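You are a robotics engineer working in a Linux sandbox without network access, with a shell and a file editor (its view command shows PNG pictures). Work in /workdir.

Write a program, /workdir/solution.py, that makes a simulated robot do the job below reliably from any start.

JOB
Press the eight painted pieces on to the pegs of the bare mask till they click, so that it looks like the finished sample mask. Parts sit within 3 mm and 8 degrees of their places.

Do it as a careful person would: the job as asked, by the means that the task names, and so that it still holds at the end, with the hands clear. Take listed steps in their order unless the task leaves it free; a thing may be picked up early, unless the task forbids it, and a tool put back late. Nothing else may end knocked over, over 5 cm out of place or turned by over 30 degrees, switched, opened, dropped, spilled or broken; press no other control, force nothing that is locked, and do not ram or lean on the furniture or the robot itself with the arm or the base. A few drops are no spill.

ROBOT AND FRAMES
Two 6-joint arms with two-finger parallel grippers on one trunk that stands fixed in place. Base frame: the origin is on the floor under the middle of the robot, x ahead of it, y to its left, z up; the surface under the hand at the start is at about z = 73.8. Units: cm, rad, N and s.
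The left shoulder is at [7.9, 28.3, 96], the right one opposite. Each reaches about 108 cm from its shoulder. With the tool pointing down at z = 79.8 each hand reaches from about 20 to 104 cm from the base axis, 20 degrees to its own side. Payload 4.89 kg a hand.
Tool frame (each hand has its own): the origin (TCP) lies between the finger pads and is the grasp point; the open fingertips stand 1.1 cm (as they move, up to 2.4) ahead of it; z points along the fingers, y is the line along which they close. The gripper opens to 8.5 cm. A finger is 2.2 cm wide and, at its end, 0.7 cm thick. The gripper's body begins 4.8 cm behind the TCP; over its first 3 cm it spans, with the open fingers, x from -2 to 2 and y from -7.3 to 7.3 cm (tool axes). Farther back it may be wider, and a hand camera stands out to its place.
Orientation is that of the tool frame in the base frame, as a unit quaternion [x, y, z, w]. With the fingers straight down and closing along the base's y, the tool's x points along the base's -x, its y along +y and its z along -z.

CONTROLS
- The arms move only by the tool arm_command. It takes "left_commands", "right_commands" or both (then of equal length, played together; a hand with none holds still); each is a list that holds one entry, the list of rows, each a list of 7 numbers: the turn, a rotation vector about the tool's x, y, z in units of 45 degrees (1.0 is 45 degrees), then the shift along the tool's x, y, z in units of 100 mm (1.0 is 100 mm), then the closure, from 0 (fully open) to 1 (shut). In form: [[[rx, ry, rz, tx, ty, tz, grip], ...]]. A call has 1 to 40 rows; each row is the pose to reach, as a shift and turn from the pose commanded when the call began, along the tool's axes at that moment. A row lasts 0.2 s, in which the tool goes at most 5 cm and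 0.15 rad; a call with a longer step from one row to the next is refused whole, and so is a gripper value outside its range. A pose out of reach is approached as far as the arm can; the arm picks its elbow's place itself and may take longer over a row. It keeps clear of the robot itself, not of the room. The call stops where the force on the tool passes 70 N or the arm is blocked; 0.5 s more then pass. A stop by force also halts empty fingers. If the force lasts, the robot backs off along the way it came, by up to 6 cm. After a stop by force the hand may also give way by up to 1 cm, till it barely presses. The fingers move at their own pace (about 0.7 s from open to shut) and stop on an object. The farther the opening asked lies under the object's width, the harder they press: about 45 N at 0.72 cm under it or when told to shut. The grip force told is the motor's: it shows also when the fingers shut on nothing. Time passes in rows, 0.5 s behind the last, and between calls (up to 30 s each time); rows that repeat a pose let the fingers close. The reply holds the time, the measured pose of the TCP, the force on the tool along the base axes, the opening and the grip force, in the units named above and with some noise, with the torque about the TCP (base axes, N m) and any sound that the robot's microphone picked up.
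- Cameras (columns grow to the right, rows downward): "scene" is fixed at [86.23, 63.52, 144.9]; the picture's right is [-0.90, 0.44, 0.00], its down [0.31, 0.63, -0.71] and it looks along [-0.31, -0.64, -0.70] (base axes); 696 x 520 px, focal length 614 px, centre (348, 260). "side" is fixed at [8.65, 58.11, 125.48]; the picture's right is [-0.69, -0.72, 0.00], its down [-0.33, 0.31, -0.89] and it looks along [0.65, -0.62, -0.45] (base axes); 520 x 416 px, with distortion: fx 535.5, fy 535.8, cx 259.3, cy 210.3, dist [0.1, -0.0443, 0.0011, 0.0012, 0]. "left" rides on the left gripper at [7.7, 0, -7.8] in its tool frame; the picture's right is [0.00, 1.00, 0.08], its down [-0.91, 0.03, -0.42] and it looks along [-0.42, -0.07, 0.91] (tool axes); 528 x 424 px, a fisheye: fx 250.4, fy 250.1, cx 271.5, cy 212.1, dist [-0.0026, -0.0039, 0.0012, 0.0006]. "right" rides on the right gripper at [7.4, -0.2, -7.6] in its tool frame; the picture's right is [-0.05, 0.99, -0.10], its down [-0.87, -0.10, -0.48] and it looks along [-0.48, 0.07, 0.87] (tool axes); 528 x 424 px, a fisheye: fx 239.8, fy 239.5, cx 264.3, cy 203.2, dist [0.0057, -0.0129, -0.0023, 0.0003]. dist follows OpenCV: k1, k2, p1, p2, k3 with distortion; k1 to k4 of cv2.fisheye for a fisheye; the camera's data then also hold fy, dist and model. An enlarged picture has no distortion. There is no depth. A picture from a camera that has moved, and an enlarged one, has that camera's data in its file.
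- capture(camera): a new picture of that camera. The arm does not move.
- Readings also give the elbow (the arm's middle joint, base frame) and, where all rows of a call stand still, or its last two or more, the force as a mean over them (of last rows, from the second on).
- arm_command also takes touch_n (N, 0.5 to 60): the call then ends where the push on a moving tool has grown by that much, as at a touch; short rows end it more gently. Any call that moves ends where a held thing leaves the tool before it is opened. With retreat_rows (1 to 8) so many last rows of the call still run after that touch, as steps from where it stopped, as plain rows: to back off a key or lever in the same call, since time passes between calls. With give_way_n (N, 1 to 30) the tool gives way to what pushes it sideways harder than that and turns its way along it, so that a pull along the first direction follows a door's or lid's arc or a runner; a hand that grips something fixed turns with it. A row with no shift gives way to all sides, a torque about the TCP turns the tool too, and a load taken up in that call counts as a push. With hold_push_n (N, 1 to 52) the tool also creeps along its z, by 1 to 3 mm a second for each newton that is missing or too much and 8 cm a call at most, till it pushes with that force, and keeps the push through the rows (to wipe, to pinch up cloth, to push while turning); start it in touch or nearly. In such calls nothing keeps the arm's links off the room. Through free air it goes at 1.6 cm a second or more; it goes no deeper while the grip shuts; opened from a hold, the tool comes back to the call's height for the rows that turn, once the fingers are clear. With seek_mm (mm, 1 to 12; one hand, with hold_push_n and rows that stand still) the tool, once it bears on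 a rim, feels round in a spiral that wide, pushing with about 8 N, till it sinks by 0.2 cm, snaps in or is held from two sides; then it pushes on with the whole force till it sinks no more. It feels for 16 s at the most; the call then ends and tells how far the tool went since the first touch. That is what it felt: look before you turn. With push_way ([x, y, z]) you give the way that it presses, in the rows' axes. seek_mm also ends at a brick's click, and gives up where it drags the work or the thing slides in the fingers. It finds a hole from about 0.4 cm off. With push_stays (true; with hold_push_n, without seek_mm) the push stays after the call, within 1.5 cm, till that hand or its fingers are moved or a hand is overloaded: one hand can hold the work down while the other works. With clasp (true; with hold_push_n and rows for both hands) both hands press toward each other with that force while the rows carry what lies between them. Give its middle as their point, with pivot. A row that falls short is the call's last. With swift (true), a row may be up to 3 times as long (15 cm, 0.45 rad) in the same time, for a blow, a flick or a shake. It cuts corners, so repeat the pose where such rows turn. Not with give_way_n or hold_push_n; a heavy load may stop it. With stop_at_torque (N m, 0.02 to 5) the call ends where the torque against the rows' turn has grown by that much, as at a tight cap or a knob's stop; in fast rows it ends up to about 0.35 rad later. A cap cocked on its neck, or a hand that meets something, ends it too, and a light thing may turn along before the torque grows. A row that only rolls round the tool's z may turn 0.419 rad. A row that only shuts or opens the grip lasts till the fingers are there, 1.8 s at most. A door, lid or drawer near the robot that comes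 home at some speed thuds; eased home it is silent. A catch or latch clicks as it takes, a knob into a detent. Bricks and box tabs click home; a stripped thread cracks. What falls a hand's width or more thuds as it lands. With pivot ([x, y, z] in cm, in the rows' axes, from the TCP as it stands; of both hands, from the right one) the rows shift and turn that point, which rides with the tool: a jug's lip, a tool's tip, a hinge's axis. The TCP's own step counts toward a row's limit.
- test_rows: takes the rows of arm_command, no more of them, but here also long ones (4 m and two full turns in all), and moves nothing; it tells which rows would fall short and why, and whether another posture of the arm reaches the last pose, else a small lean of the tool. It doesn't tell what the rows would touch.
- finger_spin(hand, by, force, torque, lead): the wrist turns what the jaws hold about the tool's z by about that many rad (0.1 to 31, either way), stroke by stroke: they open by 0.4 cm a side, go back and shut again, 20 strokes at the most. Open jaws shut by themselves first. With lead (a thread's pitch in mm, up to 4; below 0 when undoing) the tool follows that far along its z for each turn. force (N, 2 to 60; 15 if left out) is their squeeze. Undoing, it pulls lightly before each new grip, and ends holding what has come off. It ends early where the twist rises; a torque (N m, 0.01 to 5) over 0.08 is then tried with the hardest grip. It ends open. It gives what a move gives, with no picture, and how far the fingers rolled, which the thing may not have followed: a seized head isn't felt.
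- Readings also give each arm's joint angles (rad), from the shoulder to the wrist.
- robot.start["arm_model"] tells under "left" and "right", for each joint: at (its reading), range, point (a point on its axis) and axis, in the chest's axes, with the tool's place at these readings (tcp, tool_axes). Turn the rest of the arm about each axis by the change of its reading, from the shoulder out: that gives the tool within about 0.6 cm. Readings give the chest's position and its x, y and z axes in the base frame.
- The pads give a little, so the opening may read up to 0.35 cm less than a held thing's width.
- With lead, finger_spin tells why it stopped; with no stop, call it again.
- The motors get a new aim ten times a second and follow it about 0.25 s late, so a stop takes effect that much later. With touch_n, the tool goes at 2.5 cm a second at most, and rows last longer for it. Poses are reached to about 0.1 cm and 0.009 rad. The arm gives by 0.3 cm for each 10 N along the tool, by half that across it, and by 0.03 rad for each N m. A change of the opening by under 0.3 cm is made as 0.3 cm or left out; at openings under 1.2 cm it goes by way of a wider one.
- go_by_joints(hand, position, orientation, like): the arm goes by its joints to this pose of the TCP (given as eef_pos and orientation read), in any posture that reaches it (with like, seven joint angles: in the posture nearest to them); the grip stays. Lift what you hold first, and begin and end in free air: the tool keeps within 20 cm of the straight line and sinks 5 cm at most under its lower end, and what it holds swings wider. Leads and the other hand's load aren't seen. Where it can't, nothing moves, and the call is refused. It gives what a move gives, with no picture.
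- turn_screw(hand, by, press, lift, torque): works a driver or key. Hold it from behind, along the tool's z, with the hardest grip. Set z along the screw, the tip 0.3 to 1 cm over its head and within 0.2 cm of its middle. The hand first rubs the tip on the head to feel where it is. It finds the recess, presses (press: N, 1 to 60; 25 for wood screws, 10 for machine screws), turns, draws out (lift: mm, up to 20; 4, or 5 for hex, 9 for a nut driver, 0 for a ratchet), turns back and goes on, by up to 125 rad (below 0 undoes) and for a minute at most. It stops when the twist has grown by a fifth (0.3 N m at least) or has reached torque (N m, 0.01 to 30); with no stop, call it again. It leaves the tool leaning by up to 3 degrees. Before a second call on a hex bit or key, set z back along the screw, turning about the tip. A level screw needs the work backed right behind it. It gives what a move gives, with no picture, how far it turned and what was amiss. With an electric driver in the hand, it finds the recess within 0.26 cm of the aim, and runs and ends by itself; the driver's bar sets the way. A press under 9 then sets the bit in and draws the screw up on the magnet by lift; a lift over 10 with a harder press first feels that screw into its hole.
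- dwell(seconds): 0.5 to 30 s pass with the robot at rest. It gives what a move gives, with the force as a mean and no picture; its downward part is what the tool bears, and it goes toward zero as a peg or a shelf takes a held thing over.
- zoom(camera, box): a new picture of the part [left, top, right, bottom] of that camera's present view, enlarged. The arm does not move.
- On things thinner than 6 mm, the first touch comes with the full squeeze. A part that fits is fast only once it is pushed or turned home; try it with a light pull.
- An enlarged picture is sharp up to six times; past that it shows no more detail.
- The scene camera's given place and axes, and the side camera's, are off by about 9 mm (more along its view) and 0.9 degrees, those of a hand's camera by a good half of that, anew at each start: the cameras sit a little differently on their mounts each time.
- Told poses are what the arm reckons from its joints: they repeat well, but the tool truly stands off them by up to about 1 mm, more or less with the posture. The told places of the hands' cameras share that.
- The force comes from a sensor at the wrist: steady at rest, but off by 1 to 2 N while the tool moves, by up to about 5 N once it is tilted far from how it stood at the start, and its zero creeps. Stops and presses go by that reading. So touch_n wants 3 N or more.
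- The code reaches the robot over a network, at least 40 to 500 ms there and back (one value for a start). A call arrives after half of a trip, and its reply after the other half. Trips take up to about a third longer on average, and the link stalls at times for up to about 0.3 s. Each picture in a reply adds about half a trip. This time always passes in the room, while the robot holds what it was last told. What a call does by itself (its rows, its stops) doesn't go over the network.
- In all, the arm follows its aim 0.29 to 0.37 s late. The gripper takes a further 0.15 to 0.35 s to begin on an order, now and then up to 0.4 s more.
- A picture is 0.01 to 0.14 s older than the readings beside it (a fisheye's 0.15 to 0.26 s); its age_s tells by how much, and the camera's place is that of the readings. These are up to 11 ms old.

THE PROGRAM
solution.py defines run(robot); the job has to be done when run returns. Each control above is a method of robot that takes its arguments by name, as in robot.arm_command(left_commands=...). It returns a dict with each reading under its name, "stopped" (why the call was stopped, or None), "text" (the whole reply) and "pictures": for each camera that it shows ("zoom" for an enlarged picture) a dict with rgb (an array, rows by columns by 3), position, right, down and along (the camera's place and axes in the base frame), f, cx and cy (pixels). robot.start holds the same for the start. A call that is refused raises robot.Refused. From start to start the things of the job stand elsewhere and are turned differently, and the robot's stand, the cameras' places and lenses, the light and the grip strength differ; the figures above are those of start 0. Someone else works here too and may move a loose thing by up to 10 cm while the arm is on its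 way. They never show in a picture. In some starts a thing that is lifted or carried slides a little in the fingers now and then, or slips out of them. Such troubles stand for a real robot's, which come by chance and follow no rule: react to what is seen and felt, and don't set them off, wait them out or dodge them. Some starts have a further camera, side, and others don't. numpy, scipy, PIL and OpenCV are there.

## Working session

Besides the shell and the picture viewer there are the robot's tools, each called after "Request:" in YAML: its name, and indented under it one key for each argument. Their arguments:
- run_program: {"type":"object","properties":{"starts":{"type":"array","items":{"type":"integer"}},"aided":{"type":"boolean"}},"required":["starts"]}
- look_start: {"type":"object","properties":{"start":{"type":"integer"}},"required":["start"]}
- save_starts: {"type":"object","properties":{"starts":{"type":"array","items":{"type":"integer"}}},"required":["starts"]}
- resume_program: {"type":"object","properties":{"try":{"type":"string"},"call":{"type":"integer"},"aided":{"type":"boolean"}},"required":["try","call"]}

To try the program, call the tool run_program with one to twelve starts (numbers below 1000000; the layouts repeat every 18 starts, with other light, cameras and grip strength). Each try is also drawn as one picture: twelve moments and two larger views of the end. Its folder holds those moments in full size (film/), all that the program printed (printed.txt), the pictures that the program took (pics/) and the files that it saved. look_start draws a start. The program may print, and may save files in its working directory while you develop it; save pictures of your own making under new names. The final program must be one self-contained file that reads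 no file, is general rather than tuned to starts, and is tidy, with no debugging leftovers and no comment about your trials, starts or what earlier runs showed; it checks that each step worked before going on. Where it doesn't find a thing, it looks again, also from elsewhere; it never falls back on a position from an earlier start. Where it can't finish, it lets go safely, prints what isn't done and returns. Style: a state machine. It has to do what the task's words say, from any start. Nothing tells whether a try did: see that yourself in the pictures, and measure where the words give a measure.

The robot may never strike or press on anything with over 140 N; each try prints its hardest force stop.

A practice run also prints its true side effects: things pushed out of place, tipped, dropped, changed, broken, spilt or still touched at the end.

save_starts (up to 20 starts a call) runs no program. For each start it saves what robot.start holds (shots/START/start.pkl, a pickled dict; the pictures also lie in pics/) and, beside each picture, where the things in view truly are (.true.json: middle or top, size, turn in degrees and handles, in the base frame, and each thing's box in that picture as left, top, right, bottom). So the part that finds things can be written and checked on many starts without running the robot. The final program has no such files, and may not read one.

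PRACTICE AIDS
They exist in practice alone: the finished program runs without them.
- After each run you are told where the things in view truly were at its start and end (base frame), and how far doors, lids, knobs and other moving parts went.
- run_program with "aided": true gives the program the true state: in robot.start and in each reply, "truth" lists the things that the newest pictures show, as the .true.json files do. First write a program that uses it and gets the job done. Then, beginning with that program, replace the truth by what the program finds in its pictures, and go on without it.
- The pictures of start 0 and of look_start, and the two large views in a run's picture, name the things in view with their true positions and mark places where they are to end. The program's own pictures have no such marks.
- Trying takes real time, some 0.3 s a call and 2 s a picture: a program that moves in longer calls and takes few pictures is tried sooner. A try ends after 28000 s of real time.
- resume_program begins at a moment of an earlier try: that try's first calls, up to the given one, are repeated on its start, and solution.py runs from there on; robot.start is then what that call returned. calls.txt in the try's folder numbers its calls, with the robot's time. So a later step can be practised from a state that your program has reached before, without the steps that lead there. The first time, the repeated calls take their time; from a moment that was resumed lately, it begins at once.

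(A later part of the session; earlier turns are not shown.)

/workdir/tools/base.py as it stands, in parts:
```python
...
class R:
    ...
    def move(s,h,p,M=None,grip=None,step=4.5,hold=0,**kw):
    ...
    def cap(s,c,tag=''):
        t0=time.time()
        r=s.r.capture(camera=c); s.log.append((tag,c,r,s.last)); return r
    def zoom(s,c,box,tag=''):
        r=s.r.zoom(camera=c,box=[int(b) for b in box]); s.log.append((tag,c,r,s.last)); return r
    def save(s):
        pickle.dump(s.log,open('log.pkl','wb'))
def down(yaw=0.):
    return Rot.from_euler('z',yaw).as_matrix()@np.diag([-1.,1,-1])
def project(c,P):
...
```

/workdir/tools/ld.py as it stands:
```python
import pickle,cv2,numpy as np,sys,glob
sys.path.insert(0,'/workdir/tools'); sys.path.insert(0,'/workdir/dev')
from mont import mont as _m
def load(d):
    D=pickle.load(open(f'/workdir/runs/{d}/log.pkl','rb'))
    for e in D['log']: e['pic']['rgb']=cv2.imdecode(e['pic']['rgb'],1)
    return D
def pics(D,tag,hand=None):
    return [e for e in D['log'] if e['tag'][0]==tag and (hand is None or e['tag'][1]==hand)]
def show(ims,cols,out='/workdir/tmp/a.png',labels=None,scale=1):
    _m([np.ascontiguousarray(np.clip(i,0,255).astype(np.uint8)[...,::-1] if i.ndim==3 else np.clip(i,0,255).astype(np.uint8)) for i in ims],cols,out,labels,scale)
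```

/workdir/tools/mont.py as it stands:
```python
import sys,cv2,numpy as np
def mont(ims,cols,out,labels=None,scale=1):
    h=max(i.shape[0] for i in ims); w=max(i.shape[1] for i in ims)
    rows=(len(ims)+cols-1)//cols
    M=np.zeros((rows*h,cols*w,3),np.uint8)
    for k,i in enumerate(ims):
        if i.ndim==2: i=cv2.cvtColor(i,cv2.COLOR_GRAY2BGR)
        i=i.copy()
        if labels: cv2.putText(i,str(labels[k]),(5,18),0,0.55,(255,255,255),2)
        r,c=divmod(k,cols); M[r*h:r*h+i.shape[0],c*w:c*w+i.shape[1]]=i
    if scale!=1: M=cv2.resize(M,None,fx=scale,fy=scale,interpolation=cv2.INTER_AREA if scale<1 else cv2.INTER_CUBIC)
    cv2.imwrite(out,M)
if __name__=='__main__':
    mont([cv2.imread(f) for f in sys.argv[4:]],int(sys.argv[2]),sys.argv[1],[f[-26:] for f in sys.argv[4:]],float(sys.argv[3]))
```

View /workdir/tmp/a.png

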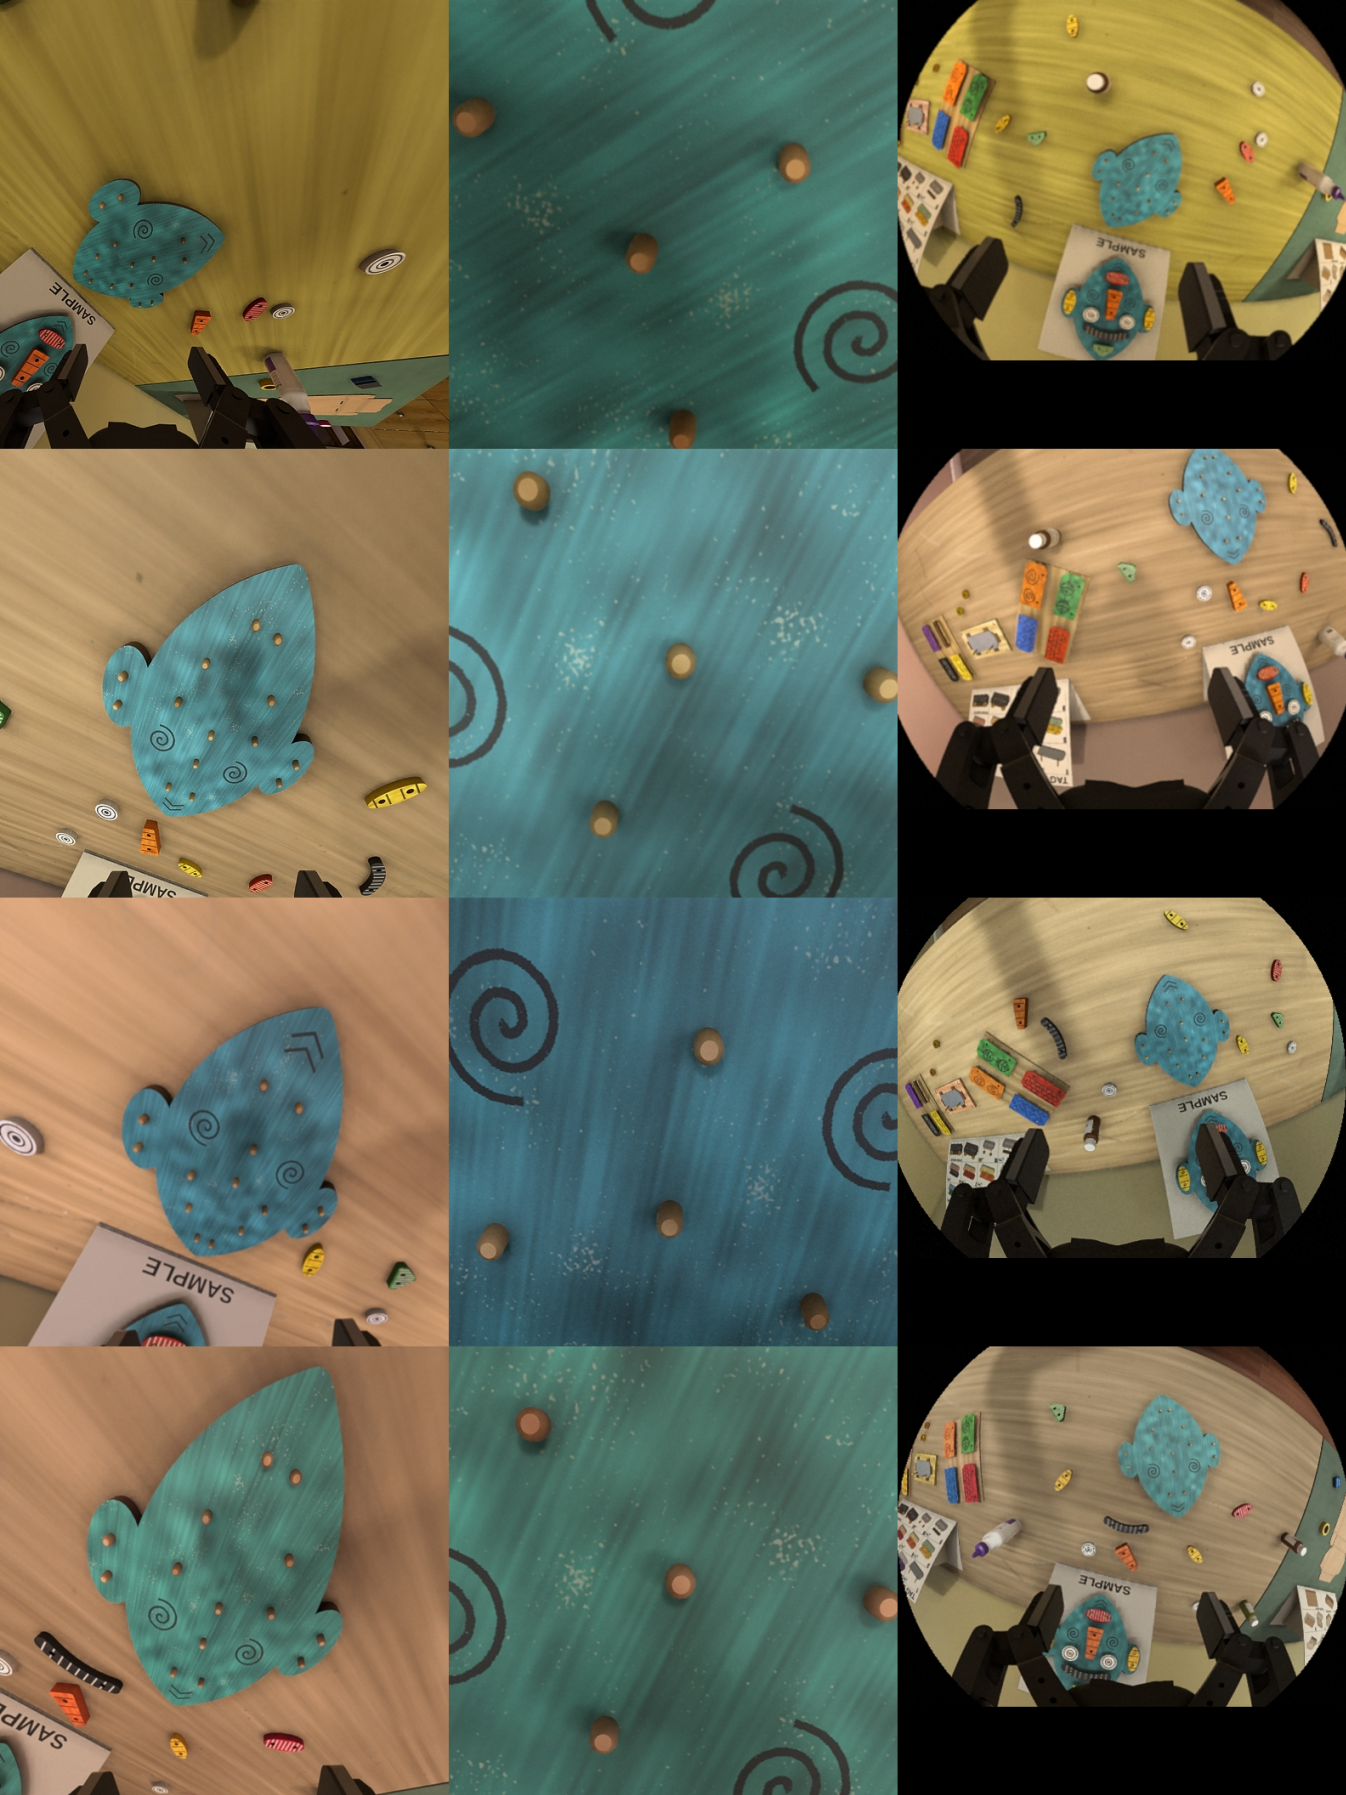

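```bash
cd /workdir; cat > dev/ba0.py <<'E'
import sys; sys.path.insert(0,'/workdir/tools')
from ld import *
from scipy.optimize import least_squares
from scipy.spatial.transform import Rotation as Rot
from scipy import ndimage as ni
def cam(p,c=np.zeros(6)):
    A=np.array([p['right'],p['down'],p['along']]).T
    return p['position']+A@c[:3], A@Rot.from_rotvec(c[3:]).as_matrix()
def proj(p,P,c=np.zeros(6)):
    o,A=cam(p,c); q=(P-o)@A
    return np.stack([p['cx']+p['f']*q[...,0]/q[...,2],p['cy']+p['f']*q[...,1]/q[...,2]],-1)
G=np.array([(-1.6,-7.2),(1.6,-7.2),(0,-2.4),(0,1.4),(-4.1,2.8),(4.1,2.8),(-3.2,6.7),(3.2,6.7),(-1,10.2),(1,10.2),(-9.2,-.2),(-9.2,2.5),(9.2,-.2),(9.2,2.5)])
def solve(D,h):
    m=[t for t in D['T'] if t['name']=='bare mask'][0]
    s=m['size'][1]/25.8; R=Rot.from_euler('z',m['yaw'],degrees=True).as_matrix()
    P0=np.c_[G*s,np.zeros(14)]@R.T+[*m['centre'][:2],m['foot_top_z'][1]-.5]
    obs=[]
    for e in pics(D,'calz',h):
        p=e['pic']; im=cv2.GaussianBlur(p['rgb'].astype(np.float32),(0,0),.6)
        w=(im[...,0]-.5*im[...,1]-.5*im[...,2])/(im.sum(2)+10)
        L,n=ni.label(w>0); ar=ni.sum(w>0,L,range(1,n+1)); ce=np.array(ni.center_of_mass(w>0,L,range(1,n+1)))[:,::-1]
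        ce=ce[(ar>12)&(ar<500)]
        u=proj(p,P0); best=None
        for c in ce:
            d=c-u[3]
            if np.hypot(*d)>30: continue
            dd=np.linalg.norm(u[:,None]+d-ce[None],axis=2); sc=np.minimum(dd.min(1),10).sum()
            if best is None or sc<best[0]: best=(sc,dd)
        dd=best[1]; ok=dd.min(1)<10
        obs.append((p,np.where(ok)[0],ce[dd.argmin(1)[ok]]))
    def res(x):
        P=x[6:].reshape(-1,3)
        return np.concatenate([(proj(p,P[i],x[:6])-u).ravel() for p,i,u in obs])
    r=least_squares(res,np.r_[np.zeros(6),P0.ravel()],loss='soft_l1')
    P=r.x[6:].reshape(-1,3)
    ex=(P[12]+P[13]-P[10]-P[11]); w=np.linalg.norm(ex)/4; ex/=np.linalg.norm(ex); ex[2]=0; ey=np.cross([0,0,1],ex)
    return r.x[:6],P,np.array([ex,ey,[0,0,1]]).T,w,m,np.sqrt(np.mean(r.fun**2))
if __name__=='__main__':
  np.set_printoptions(precision=3,suppress=True,linewidth=200)
  Ls=[]
  for s in range(9):
    D=load(f'004_start{s}')
    for h in('left','right'):
        c,P,R,w,m,rms=solve(D,h)
        L=(P-[*m['centre'][:2],m['foot_top_z'][0]])@R
        print(s,h,c,'rms %.2f'%rms,'w/len %.4f'%(w/m['size'][1]),L.mean(0)*25.8/m['size'][1])
        Ls.append((L-L.mean(0))*25.8/m['size'][1])
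  print(np.c_[np.mean(Ls,0),np.std(Ls,0)])
E
python3 dev/ba0.py
```

```text
0 left [-0.137  0.19  -0.122 -0.    -0.     0.002] rms 0.13 w/len 0.3443 [-0.026  1.349  2.216]
0 right [-0.272  0.146 -0.008 -0.001  0.001  0.006] rms 0.10 w/len 0.3415 [-0.054  1.388  2.301]
1 left [ 0.072  0.052 -0.531  0.003  0.004 -0.005] rms 0.09 w/len 0.3421 [-0.002  1.335  2.216]
1 right [ 0.178  0.03   1.999  0.01  -0.001 -0.001] rms 0.12 w/len 0.3429 [-0.026  1.331  2.298]
2 left [ 0.032 -0.147  0.101  0.006 -0.002  0.01 ] rms 0.13 w/len 0.3434 [-0.029  1.426  2.388]
2 right [-0.034  0.444 -0.026  0.002 -0.01   0.007] rms 0.14 w/len 0.3405 [-0.022  1.361  2.283]
3 left [ 0.461  0.386  0.641 -0.006  0.007 -0.004] rms 0.14 w/len 0.3413 [0.068 1.294 2.313]
3 right [ 0.096 -0.328 -0.206  0.007 -0.    -0.002] rms 0.11 w/len 0.3417 [0.048 1.313 2.249]
4 left [ 0.069 -0.294 -1.304  0.01   0.003 -0.002] rms 0.11 w/len 0.3562 [0.374 1.835 2.596]
4 right [-0.045  0.026  0.296 -0.006  0.006  0.007] rms 0.15 w/len 0.3447 [-0.01   1.402  2.311]
5 left [-0.275 -0.041 -0.453  0.001  0.003  0.001] rms 0.12 w/len 0.3422 [0.029 1.306 2.271]
5 right [ 0.107  0.179 -0.891 -0.001  0.012  0.003] rms 0.14 w/len 0.3444 [-0.036  1.328  2.258]Traceback (most recent call last):
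  File "/workdir/dev/ba0.py", line 44, in <module>
    c,P,R,w,m,rms=solve(D,h)
                  ~~~~~^^^^^
  File "/workdir/dev/ba0.py", line 29, in solve
    dd=best[1]; ok=dd.min(1)<10
       ~~~~^^^
TypeError: 'NoneType' object is not subscriptable
```

```bash
cd /workdir; sed -i 's/if np.hypot(\*d)>30: continue/if np.hypot(*d)>40: continue/; s/        dd=best\[1\]; ok/        if best is None: continue\n        dd=best[1]; ok/' dev/ba0.py; cat > dev/ba1.py <<'E'
from ba0 import *
np.set_printoptions(precision=3,suppress=True,linewidth=200)
Ls=[];acc=[]
for s in range(9):
    D=load(f'004_start{s}')
    for h in('left','right'):
        try: c,P,R,w,m,rms=solve(D,h)
        except Exception as e: print(s,h,e); continue
        print(s,h,c,'rms %.2f'%rms,'w/len %.4f'%(w/m['size'][1]))
        if rms>.2 or abs(w/m['size'][1]-.3425)>.005: continue
        k=w/8.84
        # plane-aligned frame
        n=np.linalg.svd(P-P.mean(0))[2][2]; n*=np.sign(n[2]); ex=R[:,0]-n*(n@R[:,0]); ex/=np.linalg.norm(ex); R=np.array([ex,np.cross(n,ex),n]).T
        L=(P-P.mean(0))@R/k+[0,1.345,0]; Ls.append(L)
        g=(np.arange(1400)-699.5)*.02; X,Y=np.meshgrid(g[140:-140],-g)
        W=(np.dstack([X,Y-1.345,X*0-.48])*k)@R.T+P.mean(0)
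        p=pics(D,'calz',h)[-1]['pic']; u=proj(p,W,c).astype(np.float32)
        acc.append(cv2.remap(p['rgb'],u[...,0],u[...,1],cv2.INTER_CUBIC))
print(np.c_[np.mean(Ls,0),np.std(Ls,0)])
A=np.mean(acc,0); np.save('/workdir/tmp/maskmean.npy',A); show([A],1)
E
cd dev; python3 ba1.py
```

```text
0 left [-0.137  0.19  -0.122 -0.    -0.     0.002] rms 0.13 w/len 0.3443
0 right [-0.272  0.146 -0.008 -0.001  0.001  0.006] rms 0.10 w/len 0.3415
1 left [ 0.072  0.052 -0.531  0.003  0.004 -0.005] rms 0.09 w/len 0.3421
1 right [ 0.178  0.03   1.999  0.01  -0.001 -0.001] rms 0.12 w/len 0.3429
2 left [ 0.032 -0.147  0.101  0.006 -0.002  0.01 ] rms 0.13 w/len 0.3434
2 right [-0.034  0.444 -0.026  0.002 -0.01   0.007] rms 0.14 w/len 0.3405
3 left [ 0.461  0.386  0.641 -0.006  0.007 -0.004] rms 0.14 w/len 0.3413
3 right [ 0.096 -0.328 -0.206  0.007 -0.    -0.002] rms 0.11 w/len 0.3417
4 left [ 0.069 -0.294 -1.304  0.01   0.003 -0.002] rms 0.11 w/len 0.3562
4 right [-0.045  0.026  0.296 -0.006  0.006  0.007] rms 0.15 w/len 0.3447
5 left [-0.275 -0.041 -0.453  0.001  0.003  0.001] rms 0.12 w/len 0.3422
5 right [ 0.107  0.179 -0.891 -0.001  0.012  0.003] rms 0.14 w/len 0.3444
6 left [-0.866  7.937  6.55   0.266  0.153 -0.155] rms 6.16 w/len 619365.7981
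6 right [-0.175  0.38   0.981  0.006 -0.002  0.005] rms 0.09 w/len 0.3403
7 left [ 0.319  0.019  0.236 -0.002 -0.004  0.012] rms 0.13 w/len 0.3424
7 right [ 0.209 -0.287  0.28   0.017 -0.012  0.007] rms 0.12 w/len 0.3425
8 left [ 0.297 -0.065  0.733  0.005 -0.015  0.008] rms 0.14 w/len 0.3446
8 right [-0.267 -0.204 -0.401 -0.002  0.014  0.001] rms 0.17 w/len 0.3340
[[-1.504 -7.522 -0.006  0.01   0.007  0.009]
 [ 1.514 -7.515 -0.011  0.009  0.007  0.009]
 [ 0.007 -3.003  0.006  0.008  0.006  0.013]
 [ 0.009  0.611  0.002  0.006  0.005  0.012]
 [-3.912  2.016 -0.009  0.006  0.007  0.013]
 [ 3.914  2.028 -0.005  0.004  0.006  0.013]
 [-3.021  5.738  0.006  0.007  0.007  0.01 ]
 [ 3.016  5.734  0.004  0.004  0.006  0.011]
 [-0.904  9.366 -0.012  0.008  0.012  0.014]
 [ 0.895  9.352 -0.001  0.007  0.012  0.013]
 [-8.842 -0.803  0.016  0.005  0.007  0.009]
 [-8.844  1.815 -0.003  0.008  0.009  0.018]
 [ 8.836 -0.804  0.008  0.004  0.008  0.015]
 [ 8.837  1.816  0.004  0.006  0.007  0.014]]
```

View /workdir/tmp/a.png

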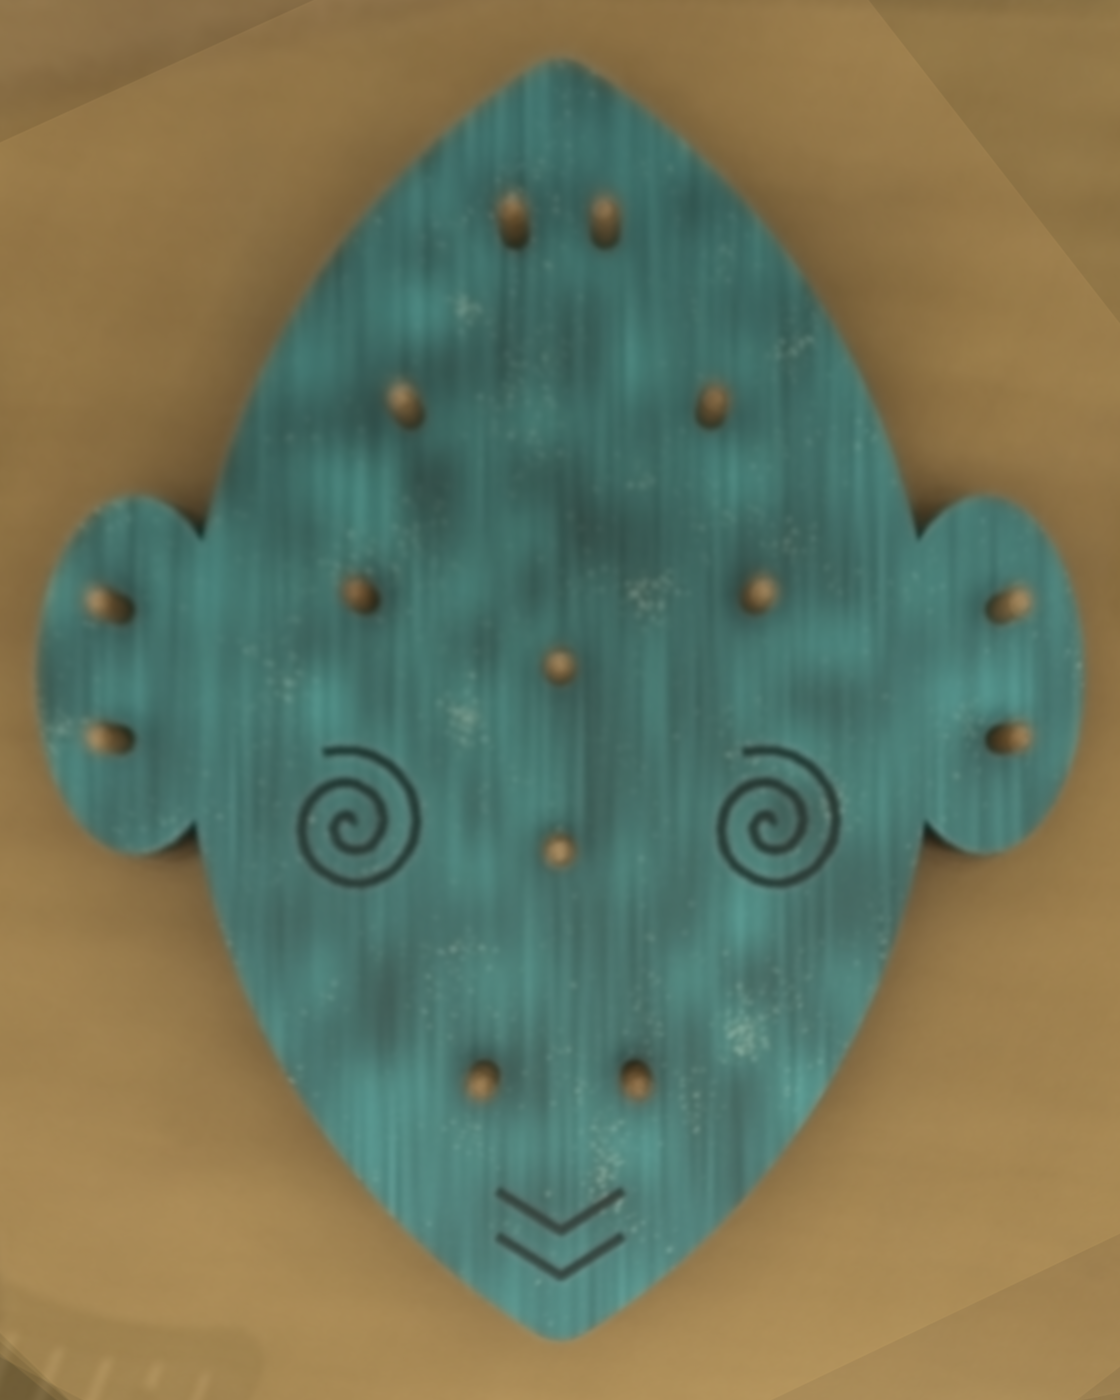

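```bash
cd /workdir/dev; cat > pm0.py <<'E'
from ba0 import *
np.set_printoptions(precision=3,suppress=True,linewidth=200)
log=pickle.load(open('/workdir/runs/002_start0/log.pkl','rb'))
cal={'left':np.array([-0.137,0.19,0.0,0,0,0.002]),'right':np.array([-0.272,0.146,-0.08,-0.001,0.001,0.006])}
T={'mouth':([70.3,-27.4],128,[(-1.5,0),(1.5,0)]),'ear':([74.4,-22.9],118,[(0,-1.3),(0,1.3)]),'eye':([65.9,-37.7],0,[(0,0)]),'crest':([52.9,-23],125,[(-.9,-.3),(.9,-.3)]),'nose':([77.4,10.9],-161,[(0,-1.8),(0,1.8)]),'brow':([86,20.7],125,[(-3,0),(3,0)])}
s=1.005; out={}
for tag,h,r,last in log:
    if tag not in T or 'zoom' not in r['pictures']: continue
    p=r['pictures']['zoom']; c,yaw,H=T[tag]; c=np.array(c); yaw=np.radians(yaw); H=np.array(H,float); z=73.8+s*(1.8 if tag=='nose' else 1.2)
    g=(np.arange(1200)-599.5)*.01; X,Y=np.meshgrid(g,-g)
    for it in range(6):
        R=Rot.from_euler('z',yaw).as_matrix()
        u=proj(p,np.dstack([X*s,Y*s,X*0])@R.T+[*c,z],cal[h]).astype(np.float32)
        im=cv2.remap(p['rgb'],u[...,0],u[...,1],cv2.INTER_CUBIC).astype(np.float32)
        v=cv2.GaussianBlur(np.log(im.max(2)+10),(0,0),2); F=[]
        for q in H:
            a=np.linspace(0,2*np.pi,60,endpoint=False); best=(-9,)
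            for rad in (.29,.3,.31,.32):
              dx,dy=np.meshgrid(*[np.arange(-.2,.2,.005)]*2)
              def smp(rr): return ni.map_coordinates(v,[599.5-(q[1]+dy[...,None]+rr*np.sin(a))*100,599.5+(q[0]+dx[...,None]+rr*np.cos(a))*100],order=1)
              sc=np.minimum(smp(rad+.02)-smp(rad-.02),.25 if tag=='brow' else 9).mean(-1); i=np.unravel_index(sc.argmax(),sc.shape)
              best=max(best,(sc.max(),q[0]+dx[i],q[1]+dy[i],rad))
            F.append(best[1:])
        F=np.array(F)
        if len(H)==2:
            d=F[1,:2]-F[0,:2]; d0=H[1]-H[0]; yaw+=np.arctan2(d0[0]*d[1]-d0[1]*d[0],d0@d)
            z+=(cam(p,cal[h])[0][2]-z)*(1-np.linalg.norm(d0)/np.linalg.norm(d))
        c=c+R[:2,:2]@(F[:,:2].mean(0)-H.mean(0))
    print(tag,c,z,np.degrees(yaw),F.ravel()); out[tag]=im
pickle.dump(out,open('/workdir/tmp/pieces.pkl','wb'))
ims=[]
for k,im in out.items():
    im=im.copy()*(1.8 if k=='brow' else 1)
    if k in('ear','nose'): im=np.rot90(im,-1).copy()
    for t in range(0,1200,50):
        im[t,::(2 if t%100==0 else 8)]=(0,255,255); im[::(2 if t%100==0 else 8),t]=(0,255,255)
    ims.append((k,im[400:800]))
d=dict(ims)
show([np.hstack([d['mouth'][:,300:900],d['ear'][:,300:900]]),np.hstack([d['nose'][:,200:1000],d['eye'][:,400:800]]),d['brow'],d['crest']],1)
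E
python3 pm0.py
```

```text
mouth [ 70.343 -27.402] 74.88219843460996 127.90434770236354 [-1.5   0.    0.32  1.5   0.    0.32]
ear [ 74.479 -22.895] 74.9206875750532 118.10997175538287 [ 0.   -1.3   0.32  0.    1.3   0.32]
eye [ 65.915 -37.68 ] 75.006 0.0 [0.   0.   0.32]
crest [ 53.158 -22.85 ] 74.98334421518493 125.15871366471848 [-0.9   -0.295  0.32   0.9   -0.295  0.32 ]
nose [77.433 10.935] 75.4957740620664 -161.72182028049008 [ 0.   -1.8   0.31  0.    1.8   0.31]
brow [86.027 20.722] 74.79312505611853 123.9346534935547 [-3.    -0.005  0.32   3.     0.     0.32 ]
```

View /workdir/tmp/a.png

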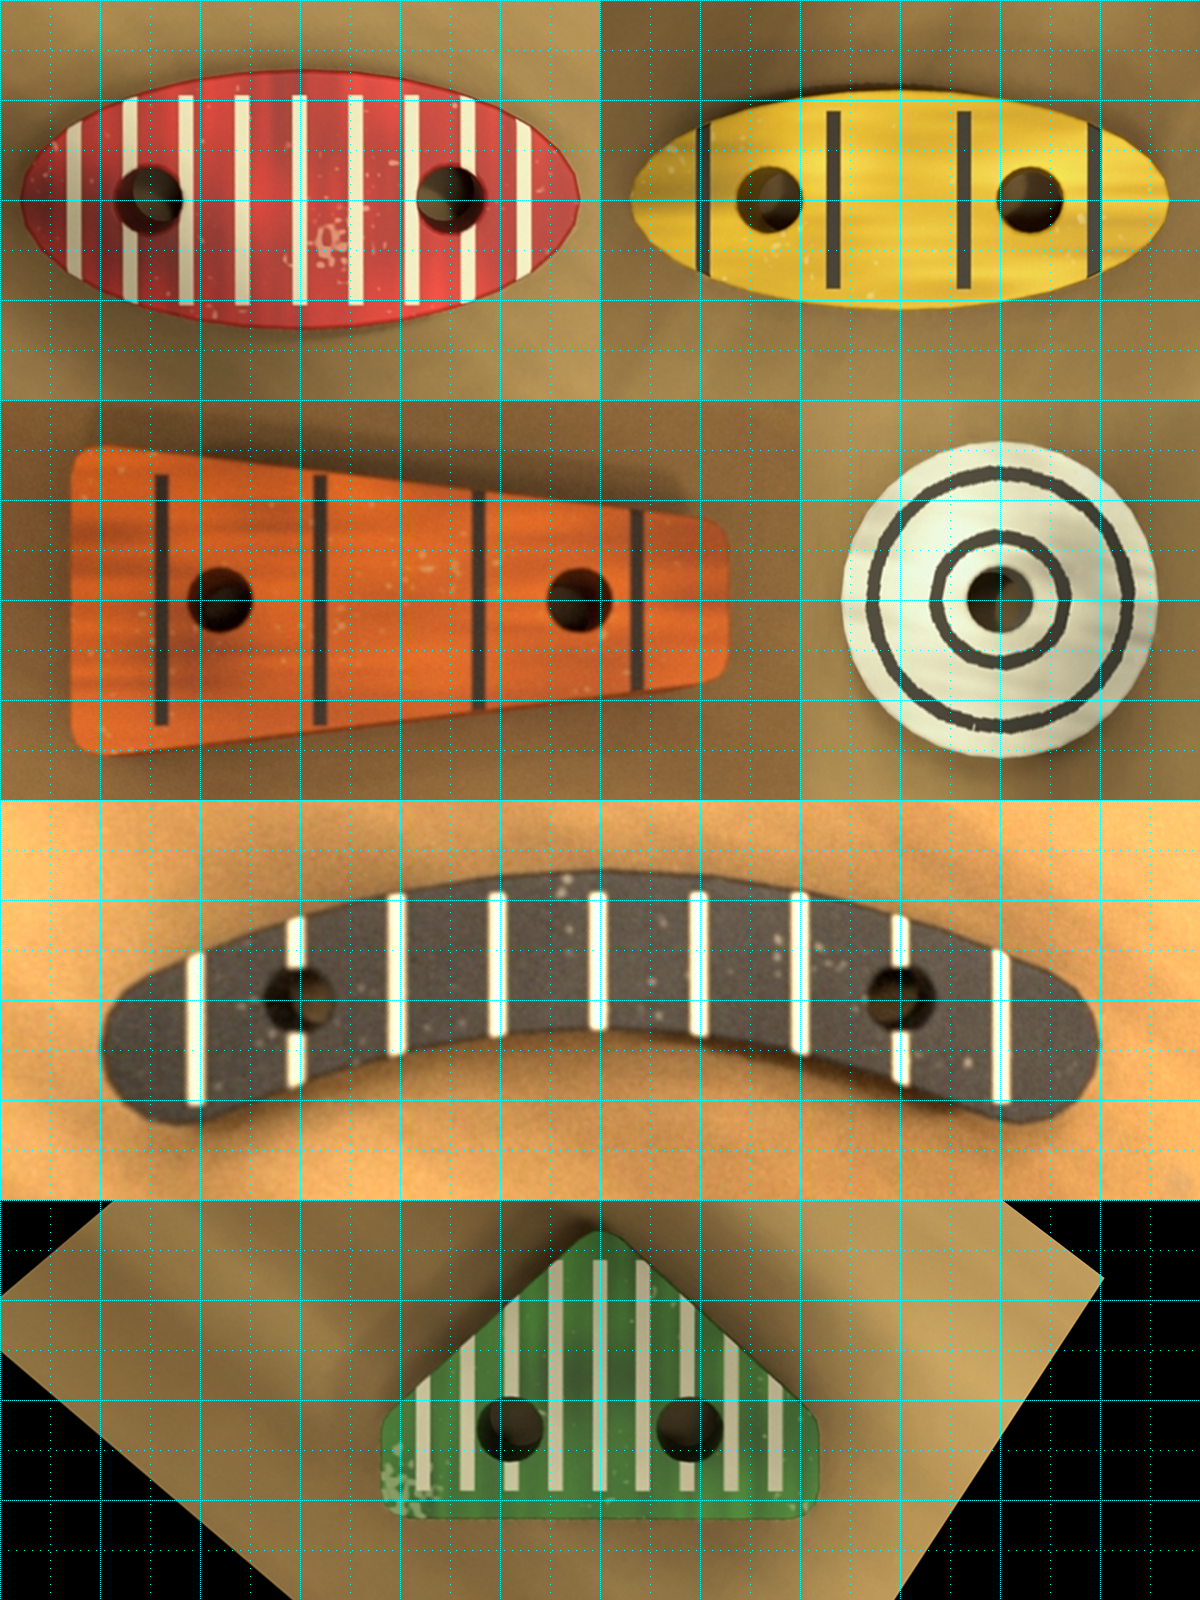

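```bash
cd /workdir/dev; cat > mm.py <<'E'
from ba0 import *
from scipy.optimize import minimize
np.set_printoptions(precision=3,suppress=True,linewidth=200)
A=np.load('/workdir/tmp/maskmean.npy'); k=.02/1.0045
w=(A[...,0]-.5*A[...,1]-.5*A[...,2])/(A.sum(2)+10); L=cv2.GaussianBlur(A.mean(2),(0,0),1.5)
S=lambda I,x,y: ni.map_coordinates(I,[699.5-y/k,559.5+x/k],order=1)
thr=(S(w,np.array([6.]),np.array([0.]))[0]+S(w,np.array([8.]),np.array([8.]))[0])/2
c=max(cv2.findContours((w<thr).astype(np.uint8),0,1)[0],key=cv2.contourArea)[:,0]
x,y=(c[:,0]-559.5)*k,(699.5-c[:,1])*k
print(x.min(),x.max(),y.min(),y.max())
for yy in (3.5,4,5,6,7,8,9,10,11,11.5,12,12.4,12.6):
    print(yy,[round(float(np.abs(x[(np.abs(y*sg-yy)<.03)&(np.abs(x)<7.3)]).mean()),2) for sg in(1,-1)])
m=np.abs(x)>7.5
print(least_squares(lambda p:np.hypot((np.abs(x[m])-p[0])/p[2],(y[m]-p[1])/p[3])-1,[8.4,.5,2,3.6]).x)
m=(np.abs(x)<6.9)&(np.abs(x)>.4)
r=least_squares(lambda p:np.abs(x[m])-p[0]*(1-(np.abs(y[m])/p[1])**p[2])**p[3],[7.5,13,2,.8]); print(r.x,np.abs(r.fun).max())
t=np.linspace(0.05,1,200)
for sx in(-4.15,4.2):
    def f(p):
        r=p[2]+p[3]*t; a=np.radians(105)+(t-1)*4*np.pi
        return S(L,p[0]+r*np.cos(a),p[1]+r*np.sin(a)).mean()
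    r=minimize(f,[sx,-2.5,.2,1.35],method='Nelder-Mead'); print(r.x,r.fun)
for y0 in(-10.55,-11.45):
    xx=np.linspace(-1.15,1.15,50)
    print(minimize(lambda p:S(L,xx+p[2],p[0]+p[1]*np.abs(xx)).mean(),[y0,.62,0.01],method='Nelder-Mead',options=dict(initial_simplex=np.array([y0,.62,0])+np.r_[np.zeros((1,3)),np.eye(3)*.03])).x)
E
python3 mm.py; cd ..; cat tools/base.py > solution.py; cat >> solution.py <<'E'
def run(robot):
    import builtins; global print; print=lambda *a:None
    r=R(robot); h='right'
    r.move(h,[60,-6,84],down()@Rot.from_euler('y',-0.6).as_matrix(),hold=3)
    for P,size in (([64.5,-6,76],5),([73,-2,76],6)):
        c=r.cap(h)['pictures'][h]
        u=project(c,P); w=size/np.linalg.norm(np.array(P)-c['position'])*c['f']/2
        r.zoom(h,[u[0]-w,u[1]-w,u[0]+w,u[1]+w])
    r.save()
E
```

```text
-10.383275261324043 10.423096067695372 -12.732702837232456 12.71279243404679
3.5 [7.21, 7.03]
4 [6.93, 6.9]
5 [6.58, 6.57]
6 [6.19, 6.19]
7 [5.71, 5.71]
8 [5.11, 5.12]
9 [4.4, 4.42]
10 [3.58, 3.58]
11 [2.58, 2.59]
11.5 [2.02, 2.02]
12 [1.37, 1.38]
12.4 [0.78, 0.81]
12.6 [0.46, 0.49]
[8.398 0.496 2.023 3.573]
[ 7.355 12.807  2.215  0.834] 0.05760790602524801
[-4.168 -2.485  0.178  1.324] 57.89810221405325
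[ 4.185 -2.482  0.182  1.318] 58.252335376246364
[-10.557   0.626   0.015]
[-11.463   0.636   0.015]
```

Request:
run_program:
  starts: [0]

```text
start 0: the program ran to its end; ended at 3 s after 5 calls; force stops 0; side effects: none; picture: runs/005_start0/film.png
truly, at the start (base frame, cm): bare mask middle [72.0, -5.9, 75.2], turned -89.0 degrees; mask nose middle [77.4, 10.9, 74.7], turned -161.0 degrees; mask eye middle [73.5, 24.2, 74.4], turned 135.0 degrees; mask eye middle [65.9, -37.7, 74.4], turned -101.0 degrees; mask brow middle [86.0, 20.7, 74.4], turned 125.0 degrees; mask mouth middle [70.3, -27.4, 74.4], turned 128.0 degrees; mask ear middle [62.1, 32.4, 74.4], turned 125.0 degrees; mask ear middle [74.4, -22.9, 74.4], turned 118.0 degrees; mask crest middle [52.9, -23.0, 74.4], turned 125.0 degrees; ink cube middle [48.7, 56.5, 74.7], turned -129.0 degrees; washi tape middle [67.4, 57.9, 74.7], turned -45.0 degrees; green tag middle [61.8, -50.7, 75.7], turned 9.0 degrees; red tag middle [75.5, -48.7, 75.7], turned 9.0 degrees; drying board middle [69.3, -54.0, 74.7], turned -81.0 degrees; sample mask middle [99.5, -8.1, 88.1], turned -91.0 degrees
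truly, at the end (base frame, cm): bare mask middle [72.0, -5.9, 75.2], turned -89.0 degrees; mask nose middle [77.4, 10.9, 74.7], turned -161.0 degrees; mask eye middle [73.5, 24.2, 74.4], turned 135.0 degrees; mask eye middle [65.9, -37.7, 74.4], turned -101.0 degrees; mask brow middle [86.0, 20.7, 74.4], turned 125.0 degrees; mask mouth middle [70.3, -27.4, 74.4], turned 128.0 degrees; mask ear middle [62.1, 32.4, 74.4], turned 125.0 degrees; mask ear middle [74.4, -22.9, 74.4], turned 118.0 degrees; mask crest middle [52.9, -23.0, 74.4], turned 125.0 degrees; ink cube middle [48.7, 56.5, 74.7], turned -129.0 degrees; washi tape middle [67.4, 57.9, 74.7], turned -45.0 degrees; sample mask middle [99.5, -8.1, 88.1], turned -91.0 degrees
```

```bash
cd /workdir; python3 tools/mont.py tmp/a.png 2 1 runs/005_start0/pics/*zoom*.png; cat runs/005_start0/pics/*zoom.json
```

```text
{"position": [49.48, -6.07, 86.15], "right": [-0.0128, 0.993, 0.1176], "down": [0.454, -0.099, 0.8855], "along": [0.8909, 0.0647, -0.4495], "f": 1846.6, "cx": 411.3, "cy": 497.8, "age_s": 0.206}{"position": [49.48, -6.07, 86.15], "right": [-0.0128, 0.993, 0.1176], "down": [0.454, -0.099, 0.8855], "along": [0.8909, 0.0647, -0.4495], "f": 1969.7, "cx": 68.1, "cy": 168.4, "age_s": 0.19}
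```

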